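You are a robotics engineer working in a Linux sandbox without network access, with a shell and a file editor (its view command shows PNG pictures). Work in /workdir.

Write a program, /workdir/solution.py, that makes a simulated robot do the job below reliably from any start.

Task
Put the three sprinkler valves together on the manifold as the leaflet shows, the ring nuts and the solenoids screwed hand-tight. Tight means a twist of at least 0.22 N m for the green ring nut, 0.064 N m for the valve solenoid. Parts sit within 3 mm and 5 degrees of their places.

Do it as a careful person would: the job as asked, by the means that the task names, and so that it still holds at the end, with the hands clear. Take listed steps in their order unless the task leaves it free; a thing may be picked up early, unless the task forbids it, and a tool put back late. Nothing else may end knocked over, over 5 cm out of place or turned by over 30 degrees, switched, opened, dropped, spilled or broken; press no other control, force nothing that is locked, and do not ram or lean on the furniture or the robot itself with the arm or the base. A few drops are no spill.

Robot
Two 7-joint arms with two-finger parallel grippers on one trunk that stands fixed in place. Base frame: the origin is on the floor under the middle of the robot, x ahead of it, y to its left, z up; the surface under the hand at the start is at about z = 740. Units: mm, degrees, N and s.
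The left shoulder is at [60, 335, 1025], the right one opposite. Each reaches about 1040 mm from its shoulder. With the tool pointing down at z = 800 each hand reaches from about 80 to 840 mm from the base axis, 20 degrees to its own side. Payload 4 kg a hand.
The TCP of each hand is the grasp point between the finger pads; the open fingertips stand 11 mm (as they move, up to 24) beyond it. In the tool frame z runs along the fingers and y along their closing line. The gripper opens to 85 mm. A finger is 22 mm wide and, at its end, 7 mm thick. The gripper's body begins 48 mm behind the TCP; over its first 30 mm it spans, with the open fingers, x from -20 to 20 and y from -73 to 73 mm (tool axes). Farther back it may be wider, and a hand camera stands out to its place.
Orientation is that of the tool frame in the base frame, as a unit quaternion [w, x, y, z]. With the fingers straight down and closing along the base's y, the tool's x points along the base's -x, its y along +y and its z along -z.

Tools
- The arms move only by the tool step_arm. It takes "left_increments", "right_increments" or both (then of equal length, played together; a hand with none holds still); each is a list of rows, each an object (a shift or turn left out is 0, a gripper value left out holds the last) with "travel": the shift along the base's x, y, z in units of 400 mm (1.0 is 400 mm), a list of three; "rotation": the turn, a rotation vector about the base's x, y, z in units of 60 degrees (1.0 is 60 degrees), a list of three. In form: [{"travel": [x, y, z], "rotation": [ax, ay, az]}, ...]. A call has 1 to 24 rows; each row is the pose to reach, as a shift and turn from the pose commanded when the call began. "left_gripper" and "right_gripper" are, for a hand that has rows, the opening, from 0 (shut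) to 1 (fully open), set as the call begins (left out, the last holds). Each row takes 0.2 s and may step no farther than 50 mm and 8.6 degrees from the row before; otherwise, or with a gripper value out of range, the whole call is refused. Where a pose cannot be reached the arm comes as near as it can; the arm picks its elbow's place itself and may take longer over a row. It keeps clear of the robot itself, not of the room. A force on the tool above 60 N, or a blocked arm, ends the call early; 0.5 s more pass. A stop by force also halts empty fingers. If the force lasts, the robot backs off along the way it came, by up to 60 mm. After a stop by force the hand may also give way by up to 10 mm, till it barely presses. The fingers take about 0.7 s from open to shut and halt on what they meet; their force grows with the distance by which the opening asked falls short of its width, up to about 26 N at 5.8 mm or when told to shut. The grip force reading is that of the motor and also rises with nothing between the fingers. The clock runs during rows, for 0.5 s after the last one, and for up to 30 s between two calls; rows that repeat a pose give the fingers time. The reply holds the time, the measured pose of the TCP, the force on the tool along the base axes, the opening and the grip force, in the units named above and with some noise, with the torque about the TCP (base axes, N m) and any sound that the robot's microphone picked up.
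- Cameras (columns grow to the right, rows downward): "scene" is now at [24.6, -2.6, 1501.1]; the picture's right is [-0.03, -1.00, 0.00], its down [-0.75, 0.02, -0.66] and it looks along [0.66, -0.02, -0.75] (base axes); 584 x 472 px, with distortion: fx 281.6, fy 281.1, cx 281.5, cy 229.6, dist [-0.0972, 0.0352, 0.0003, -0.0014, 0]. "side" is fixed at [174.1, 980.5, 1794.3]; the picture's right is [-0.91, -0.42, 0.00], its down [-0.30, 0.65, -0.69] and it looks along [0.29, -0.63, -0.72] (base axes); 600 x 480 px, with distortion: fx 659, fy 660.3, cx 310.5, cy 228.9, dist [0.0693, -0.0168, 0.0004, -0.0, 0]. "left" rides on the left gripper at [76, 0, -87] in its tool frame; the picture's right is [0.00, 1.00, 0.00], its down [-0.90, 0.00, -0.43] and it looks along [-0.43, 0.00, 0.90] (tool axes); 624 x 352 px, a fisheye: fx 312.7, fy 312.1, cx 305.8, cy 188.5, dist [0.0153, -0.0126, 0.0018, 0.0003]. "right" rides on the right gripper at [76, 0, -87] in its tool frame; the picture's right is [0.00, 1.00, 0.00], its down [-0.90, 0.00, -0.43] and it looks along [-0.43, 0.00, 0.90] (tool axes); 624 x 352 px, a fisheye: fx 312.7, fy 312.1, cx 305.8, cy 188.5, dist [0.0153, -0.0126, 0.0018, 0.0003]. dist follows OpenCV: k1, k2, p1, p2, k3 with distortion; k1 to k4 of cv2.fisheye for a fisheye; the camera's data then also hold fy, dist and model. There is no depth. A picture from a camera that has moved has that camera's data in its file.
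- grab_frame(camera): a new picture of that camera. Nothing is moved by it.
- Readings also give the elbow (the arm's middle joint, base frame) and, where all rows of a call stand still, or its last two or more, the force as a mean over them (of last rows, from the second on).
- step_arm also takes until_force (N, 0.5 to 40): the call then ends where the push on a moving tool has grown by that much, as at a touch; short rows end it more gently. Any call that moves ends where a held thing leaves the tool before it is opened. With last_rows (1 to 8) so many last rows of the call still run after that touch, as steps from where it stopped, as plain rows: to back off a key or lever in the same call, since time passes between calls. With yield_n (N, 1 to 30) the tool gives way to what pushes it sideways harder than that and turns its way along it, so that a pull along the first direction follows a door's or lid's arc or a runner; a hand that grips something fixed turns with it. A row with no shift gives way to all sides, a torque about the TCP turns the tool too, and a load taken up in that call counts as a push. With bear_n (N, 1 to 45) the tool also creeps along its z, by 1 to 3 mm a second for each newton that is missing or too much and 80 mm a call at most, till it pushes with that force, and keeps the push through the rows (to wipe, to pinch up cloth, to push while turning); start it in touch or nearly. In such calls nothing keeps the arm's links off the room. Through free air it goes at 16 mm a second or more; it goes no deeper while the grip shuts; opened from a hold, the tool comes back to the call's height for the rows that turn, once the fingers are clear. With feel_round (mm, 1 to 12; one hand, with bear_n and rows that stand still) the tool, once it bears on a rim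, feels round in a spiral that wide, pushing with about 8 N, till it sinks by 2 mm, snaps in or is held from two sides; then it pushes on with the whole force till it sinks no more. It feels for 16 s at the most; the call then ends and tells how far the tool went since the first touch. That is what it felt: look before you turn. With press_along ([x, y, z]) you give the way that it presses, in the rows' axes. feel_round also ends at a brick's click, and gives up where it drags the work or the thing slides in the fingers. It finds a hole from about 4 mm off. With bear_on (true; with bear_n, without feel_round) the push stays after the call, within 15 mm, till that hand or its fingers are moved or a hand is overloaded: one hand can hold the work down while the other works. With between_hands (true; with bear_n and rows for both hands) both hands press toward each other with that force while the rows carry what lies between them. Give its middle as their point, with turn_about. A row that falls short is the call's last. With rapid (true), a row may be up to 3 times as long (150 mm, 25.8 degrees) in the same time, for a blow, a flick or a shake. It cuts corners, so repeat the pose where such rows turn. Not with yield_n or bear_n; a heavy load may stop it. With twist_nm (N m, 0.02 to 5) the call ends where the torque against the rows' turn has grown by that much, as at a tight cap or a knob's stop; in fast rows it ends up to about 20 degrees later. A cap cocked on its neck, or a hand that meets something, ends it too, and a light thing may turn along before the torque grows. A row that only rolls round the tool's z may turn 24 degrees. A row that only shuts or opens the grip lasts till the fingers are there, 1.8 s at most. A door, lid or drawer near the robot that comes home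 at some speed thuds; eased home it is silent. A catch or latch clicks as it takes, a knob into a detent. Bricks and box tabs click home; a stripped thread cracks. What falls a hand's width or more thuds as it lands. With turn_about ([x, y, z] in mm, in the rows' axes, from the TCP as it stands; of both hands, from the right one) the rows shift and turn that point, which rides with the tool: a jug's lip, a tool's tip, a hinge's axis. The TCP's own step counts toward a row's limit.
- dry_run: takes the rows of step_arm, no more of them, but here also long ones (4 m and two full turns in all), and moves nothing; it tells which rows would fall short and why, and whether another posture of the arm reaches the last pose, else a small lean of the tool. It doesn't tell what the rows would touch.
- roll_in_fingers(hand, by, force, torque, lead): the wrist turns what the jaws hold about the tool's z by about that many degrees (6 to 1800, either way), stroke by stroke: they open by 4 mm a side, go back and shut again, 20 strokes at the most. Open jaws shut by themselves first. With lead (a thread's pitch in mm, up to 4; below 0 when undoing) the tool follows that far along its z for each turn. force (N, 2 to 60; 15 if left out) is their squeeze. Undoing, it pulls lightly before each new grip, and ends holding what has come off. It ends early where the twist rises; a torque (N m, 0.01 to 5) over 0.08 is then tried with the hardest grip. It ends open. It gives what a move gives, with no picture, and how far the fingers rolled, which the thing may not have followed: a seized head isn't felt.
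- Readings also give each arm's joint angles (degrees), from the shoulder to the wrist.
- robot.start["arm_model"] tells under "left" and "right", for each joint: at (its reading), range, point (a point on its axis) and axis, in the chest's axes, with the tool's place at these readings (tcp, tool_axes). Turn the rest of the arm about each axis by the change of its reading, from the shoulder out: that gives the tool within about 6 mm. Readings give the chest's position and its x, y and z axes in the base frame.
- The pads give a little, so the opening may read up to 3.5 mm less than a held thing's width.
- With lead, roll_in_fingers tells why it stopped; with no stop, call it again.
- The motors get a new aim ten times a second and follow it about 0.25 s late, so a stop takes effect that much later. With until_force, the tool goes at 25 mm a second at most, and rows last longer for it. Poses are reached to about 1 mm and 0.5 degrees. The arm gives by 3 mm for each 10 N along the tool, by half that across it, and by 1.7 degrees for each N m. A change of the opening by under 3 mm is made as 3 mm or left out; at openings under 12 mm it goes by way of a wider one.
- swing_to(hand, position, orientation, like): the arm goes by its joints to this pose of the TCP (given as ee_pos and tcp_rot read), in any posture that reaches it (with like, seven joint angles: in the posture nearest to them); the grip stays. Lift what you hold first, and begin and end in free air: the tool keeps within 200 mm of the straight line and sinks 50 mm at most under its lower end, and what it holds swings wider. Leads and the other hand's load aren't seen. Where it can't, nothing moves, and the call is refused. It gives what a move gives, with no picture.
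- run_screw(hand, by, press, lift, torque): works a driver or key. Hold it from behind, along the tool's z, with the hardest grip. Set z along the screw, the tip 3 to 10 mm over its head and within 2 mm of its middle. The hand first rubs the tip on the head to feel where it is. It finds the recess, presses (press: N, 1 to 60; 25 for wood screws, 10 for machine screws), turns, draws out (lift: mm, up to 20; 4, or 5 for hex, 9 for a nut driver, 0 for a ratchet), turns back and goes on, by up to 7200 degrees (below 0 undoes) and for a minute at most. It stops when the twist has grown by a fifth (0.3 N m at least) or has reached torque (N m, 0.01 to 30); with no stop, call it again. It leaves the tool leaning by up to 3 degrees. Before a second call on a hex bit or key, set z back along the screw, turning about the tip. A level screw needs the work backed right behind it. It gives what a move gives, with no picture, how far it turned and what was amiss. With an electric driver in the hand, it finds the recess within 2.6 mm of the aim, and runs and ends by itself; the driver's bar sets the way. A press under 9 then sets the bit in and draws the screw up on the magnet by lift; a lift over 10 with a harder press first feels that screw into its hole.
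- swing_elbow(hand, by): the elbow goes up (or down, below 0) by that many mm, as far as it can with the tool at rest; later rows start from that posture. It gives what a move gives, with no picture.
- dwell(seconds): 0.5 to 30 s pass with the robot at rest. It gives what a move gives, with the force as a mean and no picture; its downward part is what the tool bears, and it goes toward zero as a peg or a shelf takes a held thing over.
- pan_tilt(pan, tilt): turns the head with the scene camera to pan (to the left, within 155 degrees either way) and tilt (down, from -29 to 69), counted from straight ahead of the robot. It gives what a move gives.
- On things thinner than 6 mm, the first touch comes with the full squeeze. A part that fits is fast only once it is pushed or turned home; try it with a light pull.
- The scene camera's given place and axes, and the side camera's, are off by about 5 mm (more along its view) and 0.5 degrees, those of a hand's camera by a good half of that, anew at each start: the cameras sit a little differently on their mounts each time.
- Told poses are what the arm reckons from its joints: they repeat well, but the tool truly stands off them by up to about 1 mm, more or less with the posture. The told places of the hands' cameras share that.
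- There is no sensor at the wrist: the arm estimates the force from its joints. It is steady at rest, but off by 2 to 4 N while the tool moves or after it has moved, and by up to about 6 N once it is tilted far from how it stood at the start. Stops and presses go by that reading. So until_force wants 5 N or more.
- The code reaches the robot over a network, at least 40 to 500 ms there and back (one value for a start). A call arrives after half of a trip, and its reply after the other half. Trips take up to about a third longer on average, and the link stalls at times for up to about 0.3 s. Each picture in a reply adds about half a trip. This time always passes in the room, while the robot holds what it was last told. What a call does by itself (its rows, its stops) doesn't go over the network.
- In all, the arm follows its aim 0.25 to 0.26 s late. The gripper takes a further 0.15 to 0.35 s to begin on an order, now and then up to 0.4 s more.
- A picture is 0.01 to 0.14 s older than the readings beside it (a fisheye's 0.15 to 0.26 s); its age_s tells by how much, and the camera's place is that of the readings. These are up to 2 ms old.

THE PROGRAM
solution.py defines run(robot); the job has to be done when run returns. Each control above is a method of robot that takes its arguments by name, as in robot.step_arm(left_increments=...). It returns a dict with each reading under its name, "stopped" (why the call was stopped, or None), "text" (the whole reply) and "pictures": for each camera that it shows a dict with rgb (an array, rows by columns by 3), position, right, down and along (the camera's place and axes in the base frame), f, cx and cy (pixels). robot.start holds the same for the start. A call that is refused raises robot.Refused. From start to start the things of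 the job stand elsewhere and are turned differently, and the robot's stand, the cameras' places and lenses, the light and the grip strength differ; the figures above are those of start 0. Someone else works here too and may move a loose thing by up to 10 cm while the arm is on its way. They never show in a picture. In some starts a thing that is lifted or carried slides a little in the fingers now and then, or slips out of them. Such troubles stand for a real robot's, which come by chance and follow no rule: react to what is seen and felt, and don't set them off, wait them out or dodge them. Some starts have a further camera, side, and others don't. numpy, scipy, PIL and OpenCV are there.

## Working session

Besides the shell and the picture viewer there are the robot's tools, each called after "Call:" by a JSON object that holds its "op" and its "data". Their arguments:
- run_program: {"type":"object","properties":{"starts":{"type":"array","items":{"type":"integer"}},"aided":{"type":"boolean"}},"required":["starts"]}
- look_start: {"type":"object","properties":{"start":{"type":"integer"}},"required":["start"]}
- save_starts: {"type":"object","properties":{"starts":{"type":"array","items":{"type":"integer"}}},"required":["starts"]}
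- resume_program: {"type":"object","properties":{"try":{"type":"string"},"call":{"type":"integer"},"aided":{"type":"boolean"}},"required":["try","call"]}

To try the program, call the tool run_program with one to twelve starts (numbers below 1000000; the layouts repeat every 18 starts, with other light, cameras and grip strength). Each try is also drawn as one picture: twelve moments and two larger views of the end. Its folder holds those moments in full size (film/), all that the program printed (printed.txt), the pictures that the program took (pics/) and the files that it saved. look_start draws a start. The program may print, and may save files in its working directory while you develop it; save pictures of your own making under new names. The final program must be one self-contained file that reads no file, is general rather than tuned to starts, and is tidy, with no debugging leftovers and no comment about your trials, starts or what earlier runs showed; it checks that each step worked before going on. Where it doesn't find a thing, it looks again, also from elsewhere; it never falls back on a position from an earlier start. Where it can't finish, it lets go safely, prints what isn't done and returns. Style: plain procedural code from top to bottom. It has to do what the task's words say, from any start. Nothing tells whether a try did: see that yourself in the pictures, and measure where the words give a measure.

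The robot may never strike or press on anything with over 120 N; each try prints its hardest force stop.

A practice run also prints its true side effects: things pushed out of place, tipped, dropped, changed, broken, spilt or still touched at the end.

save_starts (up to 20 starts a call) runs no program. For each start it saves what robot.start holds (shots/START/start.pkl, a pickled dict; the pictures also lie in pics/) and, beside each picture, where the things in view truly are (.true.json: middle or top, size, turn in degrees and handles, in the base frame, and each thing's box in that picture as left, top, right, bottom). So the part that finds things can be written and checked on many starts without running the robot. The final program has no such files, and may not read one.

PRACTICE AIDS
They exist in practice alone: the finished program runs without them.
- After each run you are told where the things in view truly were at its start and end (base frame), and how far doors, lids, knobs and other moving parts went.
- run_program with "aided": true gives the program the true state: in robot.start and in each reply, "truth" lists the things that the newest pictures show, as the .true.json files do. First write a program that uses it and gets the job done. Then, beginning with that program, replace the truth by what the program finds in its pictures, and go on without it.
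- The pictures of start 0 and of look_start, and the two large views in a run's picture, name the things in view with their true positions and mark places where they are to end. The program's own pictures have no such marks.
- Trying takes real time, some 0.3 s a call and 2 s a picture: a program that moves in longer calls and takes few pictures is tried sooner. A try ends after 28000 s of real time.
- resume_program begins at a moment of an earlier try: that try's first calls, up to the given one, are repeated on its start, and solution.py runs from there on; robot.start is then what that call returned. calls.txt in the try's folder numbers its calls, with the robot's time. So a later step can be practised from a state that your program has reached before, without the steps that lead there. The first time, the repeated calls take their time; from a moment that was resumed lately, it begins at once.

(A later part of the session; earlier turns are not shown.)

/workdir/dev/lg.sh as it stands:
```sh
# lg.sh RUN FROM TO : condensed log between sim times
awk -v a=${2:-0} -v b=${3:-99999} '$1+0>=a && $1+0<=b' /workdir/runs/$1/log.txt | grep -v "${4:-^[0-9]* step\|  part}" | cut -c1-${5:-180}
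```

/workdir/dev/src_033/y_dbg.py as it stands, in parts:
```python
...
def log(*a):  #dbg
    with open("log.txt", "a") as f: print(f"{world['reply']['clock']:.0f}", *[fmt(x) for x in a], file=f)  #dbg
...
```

```bash
cd /workdir; F="step\|guess\|elbow\|VIEW"; bash dev/lg.sh 033_start166 960 1050 "$F\|  part" 230 | head -24; echo; bash dev/lg.sh 033_start166 1630 1990 "$F\|  part\|fixture" 170 | head -60
```

```text
965 measured nut [ 337.  -227.8  749. ] lean 0.00 0.00 like 0.82 TRUTH d=[ 0.02 -0.18  0.  ] tilt 0
965 GRASP nut left [ 337.  -227.8  763.7  120.     0. ] True cost 4.00 opening 78.40
982 TROUBLE the fingers missed the nut
982 ===== build nut 1
987 DRY (row 3: the arm would meet the other arm; short by 54.0 mm and 0.0 degrees; another posture of the arm reaches the last pose) 21 [ 57.5  54.6 -13.5  60.6  11.8  66.3 -10.1] [ 350.  570. 1040. -141.    0.] (494.60, 0.00, 73
987 DRY (row 2: the arm would meet the other arm; short by 9.0 mm and 0.0 degrees; another posture of the arm reaches the last pose) 21 [ 57.5  54.6 -13.5  60.6  11.8  66.3 -10.1] [ 350.  570. 1040. -141.    0.] (494.60, 0.00, 73.
987 DRY (row 3: the arm would meet the other arm; short by 39.0 mm and 0.0 degrees; another posture of the arm reaches the last pose) 22 [ 57.5  54.6 -13.5  60.6  11.8  66.3 -10.1] [ 350.  570. 1040. -141.    0.] (494.60, 0.00, 73
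987 DRY (row 3: the arm would meet the other arm; short by 56.0 mm and 0.0 degrees; another posture of the arm reaches the last pose) 22 [ 57.5  54.6 -13.5  60.6  11.8  66.3 -10.1] [ 350.  570. 1040. -141.    0.] (494.60, 0.00, 73
987 DRY (row 3: the arm would meet the other arm; short by 40.0 mm and 0.0 degrees; another posture of the arm reaches the last pose) 20 [ 57.5  54.6 -13.5  60.6  11.8  66.3 -10.1] [ 350.  570. 1040. -141.    0.] (494.60, 0.00, 73
987 DRY (row 3: the arm would meet the other arm; short by 40.0 mm and 0.0 degrees; another posture of the arm reaches the last pose) 20 [ 57.5  54.6 -13.5  60.6  11.8  66.3 -10.1] [ 350.  570. 1040. -141.    0.] (494.60, 0.00, 73
987 CHOICE nut [ 337.  -227.8  749. ] left [ 337.  -227.8  763.7   90.     0. ] True 7.10
996 DRY (row 7: the arm would meet the other arm; short by 7.0 mm and 0.0 degrees; another posture of the arm reaches the last pose) 15 [ 52.4  51.5 -20.4  69.2  18.3  61.9  15.9] [ 325.1 -203.8 1009.4  116.2  -10. ] (618.53, 0.00
996 DRY (row 7: the arm would meet the other arm; short by 7.0 mm and 0.0 degrees; another posture of the arm reaches the last pose) 19 [ 52.4  51.5 -20.4  69.2  18.3  61.9  15.9] [ 325.1 -203.8 1009.4  116.2  -10. ] (618.53, 0.00
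996 DRY (row 7: the arm would meet the other arm; short by 19.0 mm and 0.0 degrees; another posture of the arm reaches the last pose) 18 [ 52.4  51.5 -20.4  69.2  18.3  61.9  15.9] [ 325.1 -203.8 1009.4  116.2  -10. ] (618.53, 0.0
996 DRY (row 7: the arm would meet the other arm; short by 13.0 mm and 0.0 degrees; another posture of the arm reaches the last pose) 20 [ 52.4  51.5 -20.4  69.2  18.3  61.9  15.9] [ 325.1 -203.8 1009.4  116.2  -10. ] (618.53, 0.0
996 DRY (row 7: the arm would meet the other arm; short by 24.0 mm and 0.0 degrees; another posture of the arm reaches the last pose) 17 [ 52.4  51.5 -20.4  69.2  18.3  61.9  15.9] [ 325.1 -203.8 1009.4  116.2  -10. ] (618.53, 0.0
996 DRY (row 7: the arm would meet the other arm; short by 24.0 mm and 0.0 degrees; another posture of the arm reaches the last pose) 21 [ 52.4  51.5 -20.4  69.2  18.3  61.9  15.9] [ 325.1 -203.8 1009.4  116.2  -10. ] (618.53, 0.0
996 DRY (row 7: the arm would meet the other arm; short by 18.0 mm and 0.0 degrees; another posture of the arm reaches the last pose) 22 [ 52.4  51.5 -20.4  69.2  18.3  61.9  15.9] [ 325.1 -203.8 1009.4  116.2  -10. ] (618.53, 0.0
996 DRY (row 7: the arm would meet the other arm; short by 11.0 mm and 0.0 degrees; another posture of the arm reaches the last pose) 23 [ 52.4  51.5 -20.4  69.2  18.3  61.9  15.9] [ 325.1 -203.8 1009.4  116.2  -10. ] (618.53, 0.0
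996 TROUBLE no clear way for the left hand
996 ===== build nut 1
1006 DRY (row 2: the arm would meet the other arm; short by 36.0 mm and 0.0 degrees; another posture of the arm reaches the last pose) 18 [ 52.   49.1 -21.4  66.4  17.1  67.2  17. ] [ 350.  570. 1040.  219.    0.] (494.60, 0.00, 7
1006 DRY (row 3: the arm would meet the other arm; short by 59.0 mm and 0.0 degrees; another posture of the arm reaches the last pose) 19 [ 52.   49.1 -21.4  66.4  17.1  67.2  17. ] [ 350.  570. 1040.  219.    0.] (494.60, 0.00, 7
1006 DRY (row 2: the arm would meet the other arm; short by 6.0 mm and 0.0 degrees; another posture of the arm reaches the last pose) 19 [ 52.   49.1 -21.4  66.4  17.1  67.2  17. ] [ 350.  570. 1040.  219.    0.] (494.60, 0.00, 73

1632 manifold {at: [514.5 145.4   0. ], yaw: -88.60, fit: 0.77}
1632 on valve 0 solenoid [511.9 241.6 848.5] [-0.32  1.26  0.  ] share 0.69
1632 on valve 1 solenoid [514.1 146.1 848.5] [-0.44  0.73  0.  ] share 0.70
1632 on valve 2 bonnet [516.7  51.7 816.5] [-0.18  1.29  0.  ] share 0.70
1632 ===== build solenoid 2
1632 CHOICE solenoid [419.8  82.8 754. ] left [419.8  82.8 767.9 180.    0. ] False 34.05
1640 measured solenoid [424.2  83.4 754. ] lean 90.00 -99.56 like 0.60 TRUTH d=[ 0.83 -0.41  0.  ] tilt 90
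1640 GRASP solenoid left [420.2  84.1 767.9 170.4   0. ] False cost 37.04 opening 67
1654 SET DOWN solenoid [452.9 -98.2 768.8 150.    0. ] lean 90.00 (587.22, 0.00, 51.41, 197.80, 1274.14)
1658 TROUBLE the solenoid slipped out of the fingers
1658 ===== build solenoid 2
1722 CHOICE solenoid [ 645.3 -339.9  754. ] right [ 652.9 -332.2  769.7 -135.    25. ] True 22.33
1740 measured solenoid [ 641.7 -339.1  754. ] lean 90.00 40.93 like 0.64 TRUTH d=[0.27 0.1  0.  ] tilt 90
1740 GRASP solenoid right [ 649.9 -332.   769.7 -139.1   25. ] True cost 22.26 opening 47.60
1755 SET DOWN solenoid [ 560.  -161.8  774.4  300.   -64.9] lean 0.00 (654.77, 47.34, 96.42, 322.96, 1116.42)
1774 CHOICE solenoid [ 552.  -148.   763.5] left [ 552.  -148.   779.7  180.     0. ] True 0.17
1800 measured solenoid [ 551.2 -147.9  763.5] lean 0.00 0.00 like 0.73 TRUTH d=[ 0.76 -0.11 -0.5 ] tilt 0
1800 GRASP solenoid left [ 551.2 -147.9  779.7  180.     0. ] True cost 0.03 opening 47.60
1820 held solenoid shift -0.00 TRUTH in tool d=[-0.6  0.2 16.3] tilt 1
1820 on valve 2 bonnet [515.3  52.5 816.5] [-1.35  0.78  0.  ] share 0.51
1830 lowered [515.3  52.5 852.5] short 19.00 lateral [-0.28 -0.58]
1834 held solenoid shift 6.00 TRUTH in tool d=[-2.93  0.56  9.4 ] tilt 14
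1834 on valve 2 bonnet [512.7  50.8 816.5] [-2.59 -1.64  0.  ] share 0.56
1843 lowered [512.7  50.8 852.5] short 13.80 lateral [-1.39 -0.44]
1848 held solenoid shift -0.00 TRUTH in tool d=[-3.8  0.8 16.3] tilt 14
1848 on valve 2 bonnet [512.4  50.8 816.5] [-0.35  0.    0.  ] share 0.57
1856 lowered [513.5  50.8 852.5] short 19.00 lateral [ 0.36 -0.44]
1861 held solenoid shift 5.60 TRUTH in tool d=[-4.54  0.24  9.71] tilt 19
1861 on valve 2 bonnet [512.4  51.1 816.5] [-0.02  0.27  0.  ] share 0.53
1870 lowered [511.3  51.1 852.5] short 14.10 lateral [-1.11 -0.41]
1875 held solenoid shift -0.00 TRUTH in tool d=[-4.4  0.2 15. ] tilt 19
1875 on valve 2 bonnet [512.4  51.1 816.5] [ 0.01 -0.04  0.  ] share 0.59
1883 lowered [512.4  52.2 852.5] short 13.40 lateral [ 0.57 -0.17]
1888 held solenoid shift 2.80 TRUTH in tool d=[-7.65  0.36  9.61] tilt 41
1888 on valve 2 bonnet [513.3  50.7 816.5] [ 0.93 -0.34  0.  ] share 0.52
1897 lowered [513.3  49.6 852.5] short 10.70 lateral [-0.96  0.27]
1899 TROUBLE the solenoid does not go into its place
1899 ===== build solenoid 2
1899 SET DOWN solenoid [503.9 -99.9 782.8 150.   -0.1] lean 0.00 (624.48, 0.03, 58.62, 194.45, 1255.27)
1914 CHOICE solenoid [ 504.  -100.   763.5] left [ 504.  -100.   779.7  150.     0. ] True 0.00
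1918 measured solenoid [ 498.  -115.1  754. ] lean 90.00 -34.71 like 0.55 TRUTH d=[-0.05  0.12  0.  ] tilt 90
1918 GRASP solenoid left [ 500.9 -117.1  770.   145.3    0. ] False cost 32.02 opening 47.60
1932 SET DOWN solenoid [ 507.5 -126.   770.1  150.     0.1] lean 90.00 (645.35, 0.03, 61.42, 195.82, 1230.28)
1944 CHOICE solenoid [ 504. -124.  754.] right [ 517.  -131.5  767.8  150.    40. ] True 21.31
1969 measured solenoid [ 509.7 -118.   754. ] lean 90.00 -29.10 like 0.71 TRUTH d=[-0.69 -0.01  0.  ] tilt 90
1969 GRASP solenoid right [ 522.8 -125.3  767.8  150.9   40. ] True cost 21.30 opening 47.60
1984 SET DOWN solenoid [ 535.  -136.   778.7  300.   -50. ] lean 0.00 (595.49, 42.35, 78.25, 323.18, 1207.23)
```

```bash
cd /workdir; cat > dev/puts.py <<'E'
import sys,re,glob,numpy as np,collections
seqs=[];first=collections.defaultdict(list)
for f in sorted(sum((glob.glob(f'/workdir/runs/{b}_*/log.txt') for b in sys.argv[1:]),[])):
    cur=[];held=None
    for l in open(f):
        m=re.search(r'held (\w+) shift (\S+) TRUTH in tool d=\[([^\]]*)\] tilt (\d+)',l)
        if m:
            held=(m.group(1),float(m.group(2)),np.array(m.group(3).split(),float),int(m.group(4)))
            if not cur: first[held[0]].append(held[2]+[0,0,held[1]])
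        m=re.search(r'lowered .* short (\S+)',l)
        if m and held: cur.append((held,float(m.group(1))))
        if ('presence' in l or 'TROUBLE' in l or 'rolled' in l) and cur:
            if len(cur)>1 or 'TROUBLE' in l: print(f.split('/')[-2][:3],f.split('/')[-2][9:],l.split()[0],cur[0][0][0],' | '.join(f"est {h[1]:.0f} d({h[2][0]:.0f},{h[2][2]:.0f}) t{h[3]} s{s:.0f}" for h,s in cur),'=>',l[l.index(' ')+1:].strip()[:24])
            cur=[]
for k,v in first.items():
    v=np.array(v); print(k,len(v),'|dx|>2.5:',np.round(v[abs(v[:,0])>2.5][:,[0,2]]).tolist(),'|dz|>2.5:',np.round(v[abs(v[:,2])>2.5][:,[0,2]]).tolist())
E
python3 dev/puts.py 02[1-79] 032 033 | cut -c1-330
```

```text
021 54 576 solenoid est 0 d(0,0) t1 s-0 | est 0 d(0,1) t1 s0 => rolled [575.5 -30.3 864.
021 54 1542 solenoid est 0 d(-1,1) t0 s1 | est 0 d(0,0) t0 s0 => rolled [575.2  65.5 865.
021 54 1771 solenoid est 0 d(-1,1) t1 s0 | est 0 d(0,0) t0 s0 => rolled [ 570.7  159.9  8
021 63 569 solenoid est 0 d(1,0) t1 s-1 | est 0 d(0,3) t0 s3 | est 4 d(1,-1) t0 s-1 => rolled [554.3 117.4 869.
021 63 1635 solenoid est 0 d(-0,0) t1 s-0 | est 0 d(-0,0) t0 s0 => rolled [556.3  21.4 866.
021 63 1896 solenoid est 0 d(-0,1) t1 s0 | est 0 d(-1,1) t1 s0 => rolled [558.  -73.7 865.
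021 65 543 solenoid est 0 d(0,0) t0 s1 | est 0 d(1,-0) t0 s0 => rolled [ 620.8  170.   8
021 65 1526 solenoid est 0 d(1,0) t1 s0 | est 0 d(0,-0) t0 s0 => rolled [621.1  74.1 866.
021 65 1775 solenoid est 0 d(0,0) t0 s1 | est 0 d(-1,-0) t0 s0 => rolled [621.8 -22.1 867.
023 74 3282 nut est 0 d(0,-0) t0 s2 | est 1 d(0,-1) t5 s-0 => TROUBLE no clear way for
023 76 3459 nut est 0 d(-0,-0) t0 s0 | est -1 d(-0,1) t0 s-3 => TROUBLE the nut is not w
023 78 3464 nut est 0 d(0,-0) t1 s3 | est -0 d(0,-0) t0 s4 | est 0 d(-0,0) t1 s3 | est 0 d(0,0) t1 s3 | est 0 d(-0,0) t1 s3 | est 0 d(-0,0) t1 s3 => TROUBLE the nut does not
023 78 3875 nut est 0 d(-0,0) t0 s-4 => TROUBLE the nut does not
023 78 4202 nut est 0 d(0,1) t0 s3 => TROUBLE the nut does not
023 82 3334 nut est 0 d(0,-0) t0 s3 | est 0 d(0,0) t2 s3 | est -0 d(-0,-0) t2 s1 => TROUBLE no clear way for
024 74 684 spring est -6 d(-1,6) t89 s20 | est 0 d(0,0) t90 s14 | est -6 d(-0,6) t90 s20 | est 0 d(-1,1) t90 s14 | est -5 d(-1,6) t90 s19 => TROUBLE the spring does 
024 78 445 diaphragm est 0 d(-1,3) t0 s2 | est 1 d(-0,2) t1 s1 => presence diaphragm 0.86
024 78 1268 nut est 0 d(-0,-0) t0 s0 => TROUBLE no clear way for
024 82 704 spring est 0 d(2,0) t1 s13 | est -6 d(2,6) t1 s6 | est 0 d(2,-0) t1 s13 | est -2 d(1,2) t1 s2 => presence spring 0.81
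024 82 1226 bonnet est 0 d(0,-0) t0 s2 | est 0 d(0,-0) t0 s1 => presence bonnet 0.75
025 108 644 solenoid est 0 d(0,-1) t1 s0 | est 0 d(-0,-0) t0 s0 => rolled [571.  -33.  866.
025 108 1697 solenoid est 0 d(3,3) t0 s3 | est 6 d(3,-4) t1 s8 | est 0 d(3,2) t1 s4 | est 6 d(3,-3) t1 s8 | est 0 d(3,3) t1 s4 | est 6 d(3,-4) t1 s8 => TROUBLE the solenoid doe
025 108 1896 solenoid est 0 d(0,0) t1 s1 | est 0 d(-0,0) t0 s-0 => rolled [ 570.7   61.3  8
025 108 2141 solenoid est 0 d(-0,-0) t1 s-0 | est 0 d(-0,0) t0 s0 => rolled [ 567.5  155.   8
025 109 602 solenoid est 0 d(-0,-0) t0 s-0 | est 0 d(-0,0) t0 s0 => rolled [ 463.2  294.2  8
025 109 1324 nut est 0 d(-1,-0) t0 s2 | est -2 d(-0,2) t0 s2 | est 0 d(-0,-0) t1 s1 => rolled [ 463.   104.   8
025 109 1561 solenoid est 0 d(-1,0) t0 s-1 | est 0 d(-0,0) t1 s0 => rolled [ 461.1  198.2  8
025 109 1826 solenoid est 0 d(-1,0) t1 s-0 | est 0 d(-0,-0) t1 s-0 => rolled [462.1 104.3 865.
025 110 623 solenoid est 0 d(-0,0) t1 s-1 | est 0 d(-0,-0) t0 s-0 => rolled [ 524.6    1.5  8
025 110 887 bonnet est 0 d(-0,-0) t0 s4 | est 0 d(-1,1) t0 s0 => presence bonnet 0.72
025 110 1576 solenoid est 0 d(-0,-1) t0 s-0 | est 0 d(0,0) t0 s0 => rolled [531.4  97.8 865.
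025 110 1738 solenoid est 0 d(1,0) t1 s-0 | est 0 d(-1,-0) t0 s0 => rolled [534.6 193.5 865.
025 111 529 solenoid est 0 d(-1,4) t1 s10 | est 2 d(-1,1) t1 s0 | est 0 d(0,1) t1 s0 => rolled [ 462.6  248.4  8
025 111 1422 solenoid est 0 d(0,1) t1 s0 | est 0 d(-0,1) t0 s0 => rolled [452.2 156.  865.
025 111 1743 solenoid est 0 d(-0,0) t0 s0 | est 0 d(-0,0) t0 s-0 => rolled [439.   63.4 866.
025 112 520 solenoid est 0 d(0,0) t0 s0 | est 0 d(-0,-0) t0 s0 => rolled [516.9 245.2 866.
025 112 1677 solenoid est 0 d(-1,1) t1 s-0 | est 0 d(-1,3) t0 s4 | est 4 d(-1,-1) t0 s-0 => rolled [ 516.3  150.8  8
025 112 1874 solenoid est 0 d(-1,1) t1 s0 => TROUBLE the solenoid sli
025 113 680 solenoid est 0 d(-1,1) t0 s-0 | est 0 d(0,3) t0 s3 | est 3 d(-0,1) t0 s1 => rolled [ 416.2  344.8  8
025 113 1226 nut est 0 d(0,0) t0 s3 | est -0 d(-0,0) t0 s1 => rolled [415.4 249.1 821.
025 113 1709 solenoid est 0 d(-1,2) t0 s0 | est 0 d(-0,0) t0 s0 => rolled [ 413.   248.3  8
025 113 1974 solenoid est 0 d(-1,1) t1 s0 | est 0 d(-0,-1) t0 s-0 => rolled [413.1 157.9 865.
025 114 525 solenoid est 0 d(1,1) t1 s2 | est 0 d(-0,0) t0 s0 => rolled [ 599.4  147.3  8
025 114 1294 solenoid est 0 d(-1,0) t1 s-0 | est 0 d(1,-0) t0 s0 => rolled [ 621.   238.4  8
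025 114 1703 solenoid est 0 d(-1,1) t1 s1 | est 0 d(0,-0) t0 s0 => rolled [ 643.   330.   8
025 115 526 solenoid est 0 d(1,0) t1 s1 | est 0 d(0,-0) t0 s-0 => rolled [ 404.4  243.4  8
025 115 1509 solenoid est 0 d(0,1) t1 s1 | est 0 d(0,0) t0 s0 => rolled [400.2 149.5 866.
025 115 1736 solenoid est 0 d(1,1) t1 s1 | est 0 d(0,-0) t0 s0 => rolled [395.5  54.9 865.
025 116 647 solenoid est 0 d(0,-0) t1 s0 | est 0 d(0,0) t1 s0 => rolled [ 585.7  194.   8
025 116 1569 solenoid est 0 d(1,-2) t0 s-1 | est 0 d(0,-0) t0 s0 => rolled [590.7  99.8 867.
025 116 1813 solenoid est 0 d(0,0) t1 s1 | est 0 d(0,-0) t0 s-0 => rolled [ 599.7    3.3  8
025 117 155 spring est 0 d(1,-1) t0 s13 | est 0 d(2,-0) t1 s-0 => presence spring 1.05
025 117 510 solenoid est 0 d(0,1) t1 s0 | est 0 d(1,0) t0 s0 => rolled [554.4 113.4 865.
025 117 1503 solenoid est 0 d(-1,0) t1 s-0 | est 0 d(1,1) t0 s0 => rolled [555.2  18.6 865.
025 117 1747 solenoid est 0 d(-0,0) t0 s0 | est 0 d(1,0) t0 s0 => rolled [555.4 -78.1 864.
027 118 584 solenoid est -0 d(-0,0) t0 s-0 | est -0 d(0,-0) t0 s0 => rolled [ 486.8  204.4  8
027 118 1588 solenoid est -0 d(-1,1) t1 s1 | est -0 d(0,0) t0 s-0 => rolled [485.1 110.6 865.
027 118 1839 solenoid est -0 d(-0,1) t0 s1 | est -0 d(0,0) t0 s0 => rolled [482.4  15.6 866.
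027 119 674 solenoid est -0 d(-0,0) t1 s-1 | est -0 d(-0,0) t0 s-0 => rolled [ 623.3  173.4  8
027 119 1461 nut est -0 d(-0,2) t0 s3 | est 2 d(-0,0) t0 s1 => rolled [627.5 -14.7 823.
027 119 1750 solenoid est -0 d(-1,-0) t0 s-1 | est -0 d(-0,-0) t1 s0 => rolled [ 629.7   79.7  8
027 120 593 solenoid est -0 d(-1,1) t1 s1 | est -0 d(0,-1) t0 s0 => rolled [ 568.2  292.   8
027 120 1480 solenoid est -0 d(-1,-0) t1 s-1 | est -0 d(0,-0) t0 s-0 => rolled [ 567.1  193.7  8
027 120 1697 solenoid est -0 d(1,1) t1 s1 | est -0 d(1,-0) t0 s-0 => rolled [567.3  98.1 866.
027 121 482 solenoid est -0 d(-0,0) t1 s0 | est -0 d(-0,0) t1 s0 => rolled [ 514.4  293.   8
027 121 712 spring est -0 d(1,0) t0 s14 | est 0 d(2,-0) t1 s13 | est -0 d(1,0) t0 s14 | est 1 d(2,-1) t0 s12 | est -0 d(2,0) t0 s13 | est 0 d(2,-1) t1 s13 => TROUBLE the spring does 
027 121 1554 solenoid est -0 d(0,1) t1 s9 | est -0 d(0,1) t0 s1 | est -0 d(-0,-0) t0 s0 => rolled [ 517.9  194.   8
027 121 1786 solenoid est -0 d(1,3) t1 s2 | est -0 d(-0,0) t0 s0 => rolled [518.3  98.9 865.
027 122 168 spring est -0 d(2,-0) t0 s13 | est -0 d(1,0) t1 s0 => presence spring 0.50
027 122 524 solenoid est -0 d(1,-0) t1 s-0 | est -0 d(0,0) t0 s-0 => rolled [658.1 143.9 866.
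027 122 1468 solenoid est -0 d(0,1) t0 s1 | est -0 d(0,0) t0 s0 => rolled [ 640.4   47.3  8
027 122 1670 solenoid est -0 d(-0,1) t1 s0 | est -0 d(1,-0) t0 s-0 => rolled [616.  -44.7 864.
027 123 524 solenoid est -0 d(0,1) t1 s0 | est -0 d(-0,-0) t0 s-0 => rolled [451.7 272.  865.
027 123 1514 solenoid est -0 d(0,0) t1 s1 | est -0 d(1,0) t0 s-0 => rolled [423.9 179.7 866.
027 123 1746 solenoid est -0 d(-0,0) t1 s1 | est -0 d(0,-0) t0 s0 => rolled [398.   88.4 866.
027 124 542 solenoid est -0 d(-3,0) t0 s3 | est -0 d(0,0) t0 s2 | est -0 d(1,1) t0 s1 => rolled [ 464.4  294.7  8
027 124 1301 solenoid est -0 d(-0,0) t1 s-0 | est -0 d(1,-0) t0 s2 => rolled [ 463.7  199.9  8
027 124 1578 solenoid est -0 d(1,1) t0 s1 | est -0 d(1,-0) t0 s-0 => rolled [ 462.3  104.3  8
027 125 551 solenoid est -0 d(-0,1) t1 s1 | est -0 d(-0,0) t0 s0 => rolled [569.8 179.4 866.
027 125 1519 solenoid est -0 d(-0,0) t1 s-0 | est -0 d(-0,0) t0 s0 => rolled [ 538.   269.1  8
027 125 1738 solenoid est -0 d(-1,1) t1 s1 | est -0 d(-0,0) t0 s-0 => rolled [ 506.2  359.5  8
027 127 764 solenoid est -0 d(0,0) t0 s1 | est -0 d(1,0) t0 s-0 => rolled [ 464.9  294.9  8
027 127 1617 solenoid est -0 d(-0,1) t1 s0 | est -0 d(0,-1) t0 s-0 => rolled [467.3 199.9 865.
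027 127 1886 solenoid est -0 d(1,3) t0 s3 | est -0 d(0,-1) t0 s-0 => rolled [ 467.4  105.   8
027 128 716 solenoid est -0 d(-0,0) t0 s1 | est -0 d(0,-0) t0 s-0 => rolled [519.9  -3.  865.
027 128 1076 bonnet est -0 d(0,1) t1 s3 | est 4 d(0,-0) t0 s-1 => presence bonnet 0.77
027 128 1606 solenoid est -0 d(-0,1) t0 s9 | est 1 d(0,0) t1 s8 | est -0 d(-1,0) t1 s9 | est 2 d(0,-0) t1 s7 | est -0 d(-1,0) t1 s1 | est -0 d(0,-0) t0 s0 => rolled [526.6  90.5 866.
027 128 1767 solenoid est -0 d(1,0) t1 s1 => TROUBLE the solenoid sli
027 130 310 nut est -0 d(-0,0) t0 s2 | est -1 d(1,0) t1 s1 => rolled [514.  241.8 822.
027 130 511 solenoid est -0 d(-0,-1) t1 s-0 | est -0 d(-0,-1) t1 s0 => rolled [513.8 241.9 865.
027 130 1470 solenoid est -0 d(0,-0) t1 s0 | est -0 d(0,-0) t0 s0 => rolled [ 515.8  147.4  8
027 130 1705 solenoid est -0 d(0,0) t1 s0 | est -0 d(0,2) t0 s3 | est 3 d(0,-0) t0 s0 => rolled [ 514.2   52.2  8
027 133 503 solenoid est -0 d(-0,-0) t0 s0 | est -0 d(0,-0) t0 s0 => rolled [404.9 244.7 866.
027 133 1466 solenoid est -0 d(0,3) t1 s11 | est 2 d(-1,2) t1 s8 | est -0 d(0,4) t1 s11 | est 2 d(-2,2) t1 s9 | est -0 d(0,3) t1 s11 | est 2 d(-2,3) t1 s1 | est -0 d(0,-0) t0 s0 => rolled [398.9 149.9 866.
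027 133 1727 solenoid est -0 d(-0,3) t1 s2 | est -0 d(0,-0) t0 s0 => rolled [391.9  55.8 866.
029 144 989 bonnet est -0 d(-0,2) t1 s3 | est 3 d(0,0) t0 s0 => presence bonnet 0.65
029 146 956 bonnet est -0 d(1,-0) t0 s4 | est 1 d(1,-0) t0 s-1 => presence bonnet 0.77
029 147 797 spring est -0 d(0,1) t0 s13 | est 2 d(1,-0) t0 s10 | est -0 d(1,1) t2 s14 | est 1 d(0,-0) t2 s-0 => presence spring 0.86
029 149 1050 nut est -0 d(1,0) t0 s2 | est -1 d(0,1) t0 s1 => rolled [415.8 253.6 821.
032 150 177 spring est -0 d(-1,0) t0 s12 | est -0 d(-0,-0) t3 s0 => presence spring 0.61
032 157 846 spring est -0 d(3,-1) t0 s13 | est 3 d(2,-3) t0 s10 | est -0 d(2,0) t1 s14 | est -0 d(2,-0) t1 s1 => presence spring 0.57
032 158 891 spring est -0 d(0,-0) t0 s12 | est 0 d(0,-0) t1 s12 | est -0 d(0,0) t3 s12 | est -3 d(0,3) t7 s3 | est -0 d(-0,-0) t7 s0 => presence spring 0.76
032 159 317 nut est -0 d(-0,5) t0 s7 | est 2 d(-2,4) t0 s4 | est -4 d(-5,10) t0 s24 | est -0 d(-4,5) t8 s17 | est 6 d(-4,-0) t17 s11 => TROUBLE the nut does not
032 161 185 spring est -0 d(1,0) t0 s12 | est -2 d(-0,2) t3 s2 | est -0 d(1,-1) t2 s0 => presence spring 0.85
033 164 852 bonnet est -0 d(0,0) t0 s4 | est 0 d(0,-1) t0 s-0 => presence bonnet 0.83
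033 166 1899 solenoid est -0 d(-1,16) t1 s19 | est 6 d(-3,9) t14 s14 | est -0 d(-4,16) t14 s19 | est 6 d(-5,10) t19 s14 | est -0 d(-4,15) t19 s13 | est 3 d(-8,10) t41 s11 => TROUBLE the solenoid doe
033 167 872 bonnet est -0 d(1,3) t0 s3 | est 4 d(0,-1) t0 s-0 => presence bonnet 0.77
diaphragm 187 |dx|>2.5: [] |dz|>2.5: [[-1.0, 3.0]]
spring 207 |dx|>2.5: [[3.0, -1.0], [3.0, 0.0]] |dz|>2.5: []
bonnet 184 |dx|>2.5: [] |dz|>2.5: [[1.0, 3.0]]
nut 200 |dx|>2.5: [] |dz|>2.5: [[-0.0, 5.0]]
solenoid 172 |dx|>2.5: [[3.0, 3.0], [-3.0, 0.0]] |dz|>2.5: [[3.0, 3.0], [-1.0, 4.0], [1.0, 3.0], [1.0, 3.0], [0.0, 3.0], [-0.0, 3.0], [-1.0, 16.0]]
```

```bash
cd /workdir && ls src dev | head -100 && wc -l src/*.py && cat dev/build.sh
```

```text
dev:
build.sh
c1.py
cam.py
col1.py
col2.py
e1.py
e2.py
e3.py
e4.py
e5.py
e6.py
e7.py
e8.py
e9.py
ed.py
fa.py
fake.py
fakeall.sh
fit0.py
h_drop.py
h_slip.py
h_tip.py
holders.pkl
holders.py
lay.py
lg.sh
m1.png
m2.png
mont.py
moves.py
off.py
post1.py
post2.py
puts.py
recall.py
regr.py
resurvey.py
slips.py
sol_021.py
src_027
src_028
src_033
stand.pkl
stand.py
t1.py
t2.py
t3.py
t4.py
t5.py
t6.py
t7.py
track.py
ups.py
v1.py
v2.py
v3.py
valve1.py
wood.py
wood2.py
xlib.py

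src:
a_head.py
b_vision.py
c_edges.py
d_arm.py
e_look.py
f_job.py
g_build.py
y_dbg.py
z_run.py
   81 src/a_head.py
  323 src/b_vision.py
  146 src/c_edges.py
  395 src/d_arm.py
  221 src/e_look.py
  251 src/f_job.py
  146 src/g_build.py
   37 src/y_dbg.py
   42 src/z_run.py
 1642 total
#!/bin/bash
# build.sh [final]: joins src/*.py into solution.py; "final" drops the debugging lines
cd /workdir
if [ "$1" = final ]; then cat $(ls src/*.py | grep -v y_dbg) | grep -v '#dbg$' > solution.py; else cat src/*.py > solution.py; fi
python3 -c "import ast;ast.parse(open('/workdir/solution.py').read())" && wc -l solution.py
```

```bash
cd /workdir && cat src/g_build.py src/z_run.py
```

```text
# ---------------------------------------------------------------- building

def lower_into(middle, yaw, entry):
    """Lowers the held part upright to a place from 'entry' above it; tells whether it came to rest there."""
    hand, pose = world["held"]["hand"], holding_pose(world["held"], middle, yaw)
    slide(hand, shifted(pose, (entry + 13) * UP))
    slide(hand, shifted(pose, (entry + 4) * UP), 3)
    short = feel(hand, pose, 9)
    log("lowered", middle, "short", short, "lateral", (tool(hand)[0] - pose[:3])[:2])  #dbg
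    if -7.5 < short < 2.2:
        return True
    slide(hand, shifted(pose, (entry + 13) * UP), 6)
    return False


def put_on(valve):
    """Sets the held part on its valve, by sight and then by touch."""
    held = world["held"]
    hand, kind = held["hand"], held["kind"]
    height = SEAT[kind] + length(kind) / 2 + (THREAD[kind]["depth"] if kind in THREAD else 0)
    top = max(SEAT[below] + length(below) for below in ("valve",) + STACK[:world["built"][valve]])
    entry = top - height + length(kind) / 2
    for go, nudge in enumerate([np.zeros(3)] * 2 + [1.1 * heading(angle) for angle in (0, 180, 90, 270)]):
        maps, points, ways = margin_maps(height_map(hand)), hand_points(opening(hand), held), []
        for yaw in range(0, 360, 15):
            pose = holding_pose(held, valve_place(valve, height + entry + 22) + 40 * heading(yaw), yaw)
            if can_reach(hand, pose) and can_reach(hand, holding_pose(held, valve_place(valve, height), yaw)):
                ways.append((crowding(maps, points, pose) + awkwardness(hand, pose), yaw, pose))
        if not ways or not np.isfinite(min(ways)[0]):
            raise RuntimeError("no way to the valve")
        _, yaw, pose = min(ways)
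        travel(hand, pose)
        view = look(hand)
        measure_held(view, go % 2)
        middle = measure_on_valve(view, valve, guide(valve), 10)
        if middle is None or apart(middle, valve_place(valve, 0)) > 6:
            locate_manifold(hand)
            continue
        world["manifold"]["at"] = world["manifold"]["at"] + middle - valve_place(valve, middle[2])
        if lower_into(at_height(middle, height) + nudge, yaw, entry):
            return
    raise RuntimeError(f"the {kind} does not go into its place")


def check_seat(hand, valve, kind):
    """Looks, from up to three sides, whether a part sits on a valve, and notes it if so."""
    for roll in (np.clip(posture(hand, pose_of(hand))[3], 90, 290), 130, 240):
        travel(hand, overlook(hand, valve_place(valve, SEAT[kind] + length(kind)), 70, roll))
        view = look(hand)
        middle = measure_on_valve(view, valve, kind, 4)
        log("presence", kind, presence(view, valve_place(valve, 0) if middle is None else middle, kind))  #dbg
        if middle is not None and apart(middle, valve_place(valve, 0)) < 4 and presence(view, middle, kind) > 0.43:
            world["built"][valve] = STACK.index(kind) + 1
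            return True
    return False


def run_down(hand, kind):
    """Turns a threaded part most of the way down its thread, and lets go of it."""
    thread = THREAD[kind]
    world["held"] = None
    reply = command("roll_in_fingers", hand=hand, by=360 * thread["depth"] / thread["pitch"] - 120, force=15,
                    torque=0.15, lead=thread["pitch"])
    log("rolled", pose_of(hand), reading(hand, "joint angles"), reply["stopped"], notes())  #dbg
    lift(hand, 30)


def twist(hand, kind, pace):
    """Turns what the hand grips clockwise, bearing down so that the manifold stays put; tells whether it met a stop."""
    rows = [{"travel": [0, 0, 0], "rotation": [0, 0, -k * pace / 60]} for k in range(1, 25)]
    before = pose_of(hand)[3]  #dbg
    stopped = step(hand, rows, bear_n=12, twist_nm=THREAD[kind]["twist"])["stopped"] or ""
    log("twist", kind, wrapped(before - pose_of(hand)[3]), "z", pose_of(hand)[2], reading(hand, "ft_torque"), stopped[:60])  #dbg
    return "torque" in stopped


def tighten(hand, kind, valve):
    """Turns a threaded part home, till it has resisted two twists in a row."""
    part = {"kind": kind, "at": valve_place(valve, SEAT[kind] + length(kind) / 2), "axis": UP}
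    pose, stops = grasp(part, facing(hand, part["at"], 310), 0)["pose"], 0
    for _ in range(5):
        travel(hand, shifted(pose, 25 * UP), GRIP[kind][2])
        if feel(hand, pose) > 2.5:
            raise RuntimeError(f"the fingers met something on their way round the {kind}")
        set_grip(hand, 0)
        if abs(opening(hand) - GRIP[kind][0]) > 2.5:
            raise RuntimeError(f"the fingers missed the {kind} on its valve")
        step(hand, still_rows(4), bear_n=12)
        while stops < 2 and posture(hand, pose_of(hand))[3] > 70:
            stops = stops + 1 if twist(hand, kind, 0.6 if stops else 1.8) else 0
        step(hand, [{"travel": [0, 0, (0 if stops else 3.5) / 400], "rotation": [0, 0, 0]}] * 2)
        set_grip(hand, GRIP[kind][2])
        lift(hand, 30)
        if stops == 2:
            world["tight"].append((kind, valve))
            return
    raise RuntimeError(f"the {kind} does not come tight")


def build(kind, valve):
    """One step of the leaflet for one valve; after a mishap it goes on from where that left things."""
    hand = world["worker"] = "left" if apart(valve_place(valve, 0), SHOULDER["left"]) < 695 else "right"
    if hand not in world["mount"]:
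        make_ready(hand)
        locate_manifold(hand)
    if world["built"][valve] == STACK.index(kind):
        fetch(kind)
        put_on(valve)
        if kind in THREAD:
            run_down(hand, kind)
        else:
            let_go(GRIP[kind][2])
        if not check_seat(hand, valve, kind):
            raise RuntimeError(f"the {kind} does not sit on its valve")
    if kind in THREAD:
        make_ready(hand)
        if (kind, valve) not in world["tight"]:
            tighten(hand, kind, valve)
        locate_manifold(hand)


def free_hands():
    """Opens and lifts a hand that is still down among the things, and sets down what is held."""
    held = world["held"]
    for hand in SHOULDER:
        if tool(hand)[0][2] < TABLE + 130:
            if opening(hand) > 8 and not (held and held["hand"] == hand):
                set_grip(hand, opening(hand) + 14)
            lift(hand, 40)
        if flipped(hand) or not (parked(hand) or plan_route(hand, resting_pose(hand), 0)):
            untangle(hand)
    if held:
        set_down()


def recover(kind=None, valve=None):
    """After a mishap: frees the hands, and looks where a part has gone that fell."""
    world["upset"] |= {kind} - {None}
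    free_hands()
    lost, world["lost"] = world["lost"], None
    if lost and kind:
        look_around(lost["hand"], lost["place"])
        if apart(lost["place"], valve_place(valve, 0)) < 60:
            check_seat(lost["hand"], valve, kind)


def persist(task, *arguments):
    """Does one step, looking again and having another go after each mishap; tells whether it got done."""
    for go in range(14):
        try:
            log("=====", task.__name__, *arguments)  #dbg
            if go:
                recover(*arguments)
            task(*arguments)
            return True
        except (RuntimeError, world["robot"].Refused) as trouble:
            reason = str(trouble)
            log("TROUBLE", trouble)  #dbg
            keep_world(f"world_{world.get('nview')}")  #dbg
            if "within reach" in str(trouble) and world["surveys"] > 3: break  #dbg
    print(f"Giving up: {reason}")
    return False


def withdraw():
    """Takes both hands, empty, away from the work."""
    free_hands()
    for hand in SHOULDER:
        park(hand)


def run(robot):
    world.clear()
    world.update({"robot": robot, "reply": robot.start, "mount": {}, "table colour": {}, "parts": [], "held": None, "lost": None,
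                  "built": [0, 0, 0], "tight": [], "bare": np.zeros(MAP_SIZE, bool), "surveys": 0, "failed": [], "upset": set()})
    steps = [(kind, 0) for kind in STACK] + [(kind, valve) for kind in STACK for valve in (1, 2)]
    if persist(survey):
        keep_world("world_0")  #dbg
        while steps and persist(build, *steps[0]):
            steps.pop(0)
    if not persist(withdraw):
        print("Not done: taking the hands away")
    if steps:
        print("Not done:", ", ".join(f"{VALVE_NAMES[valve]} {kind}" for kind, valve in steps))
    else:
        print("All three valves are built, and their ring nuts and solenoids are tight.")
```

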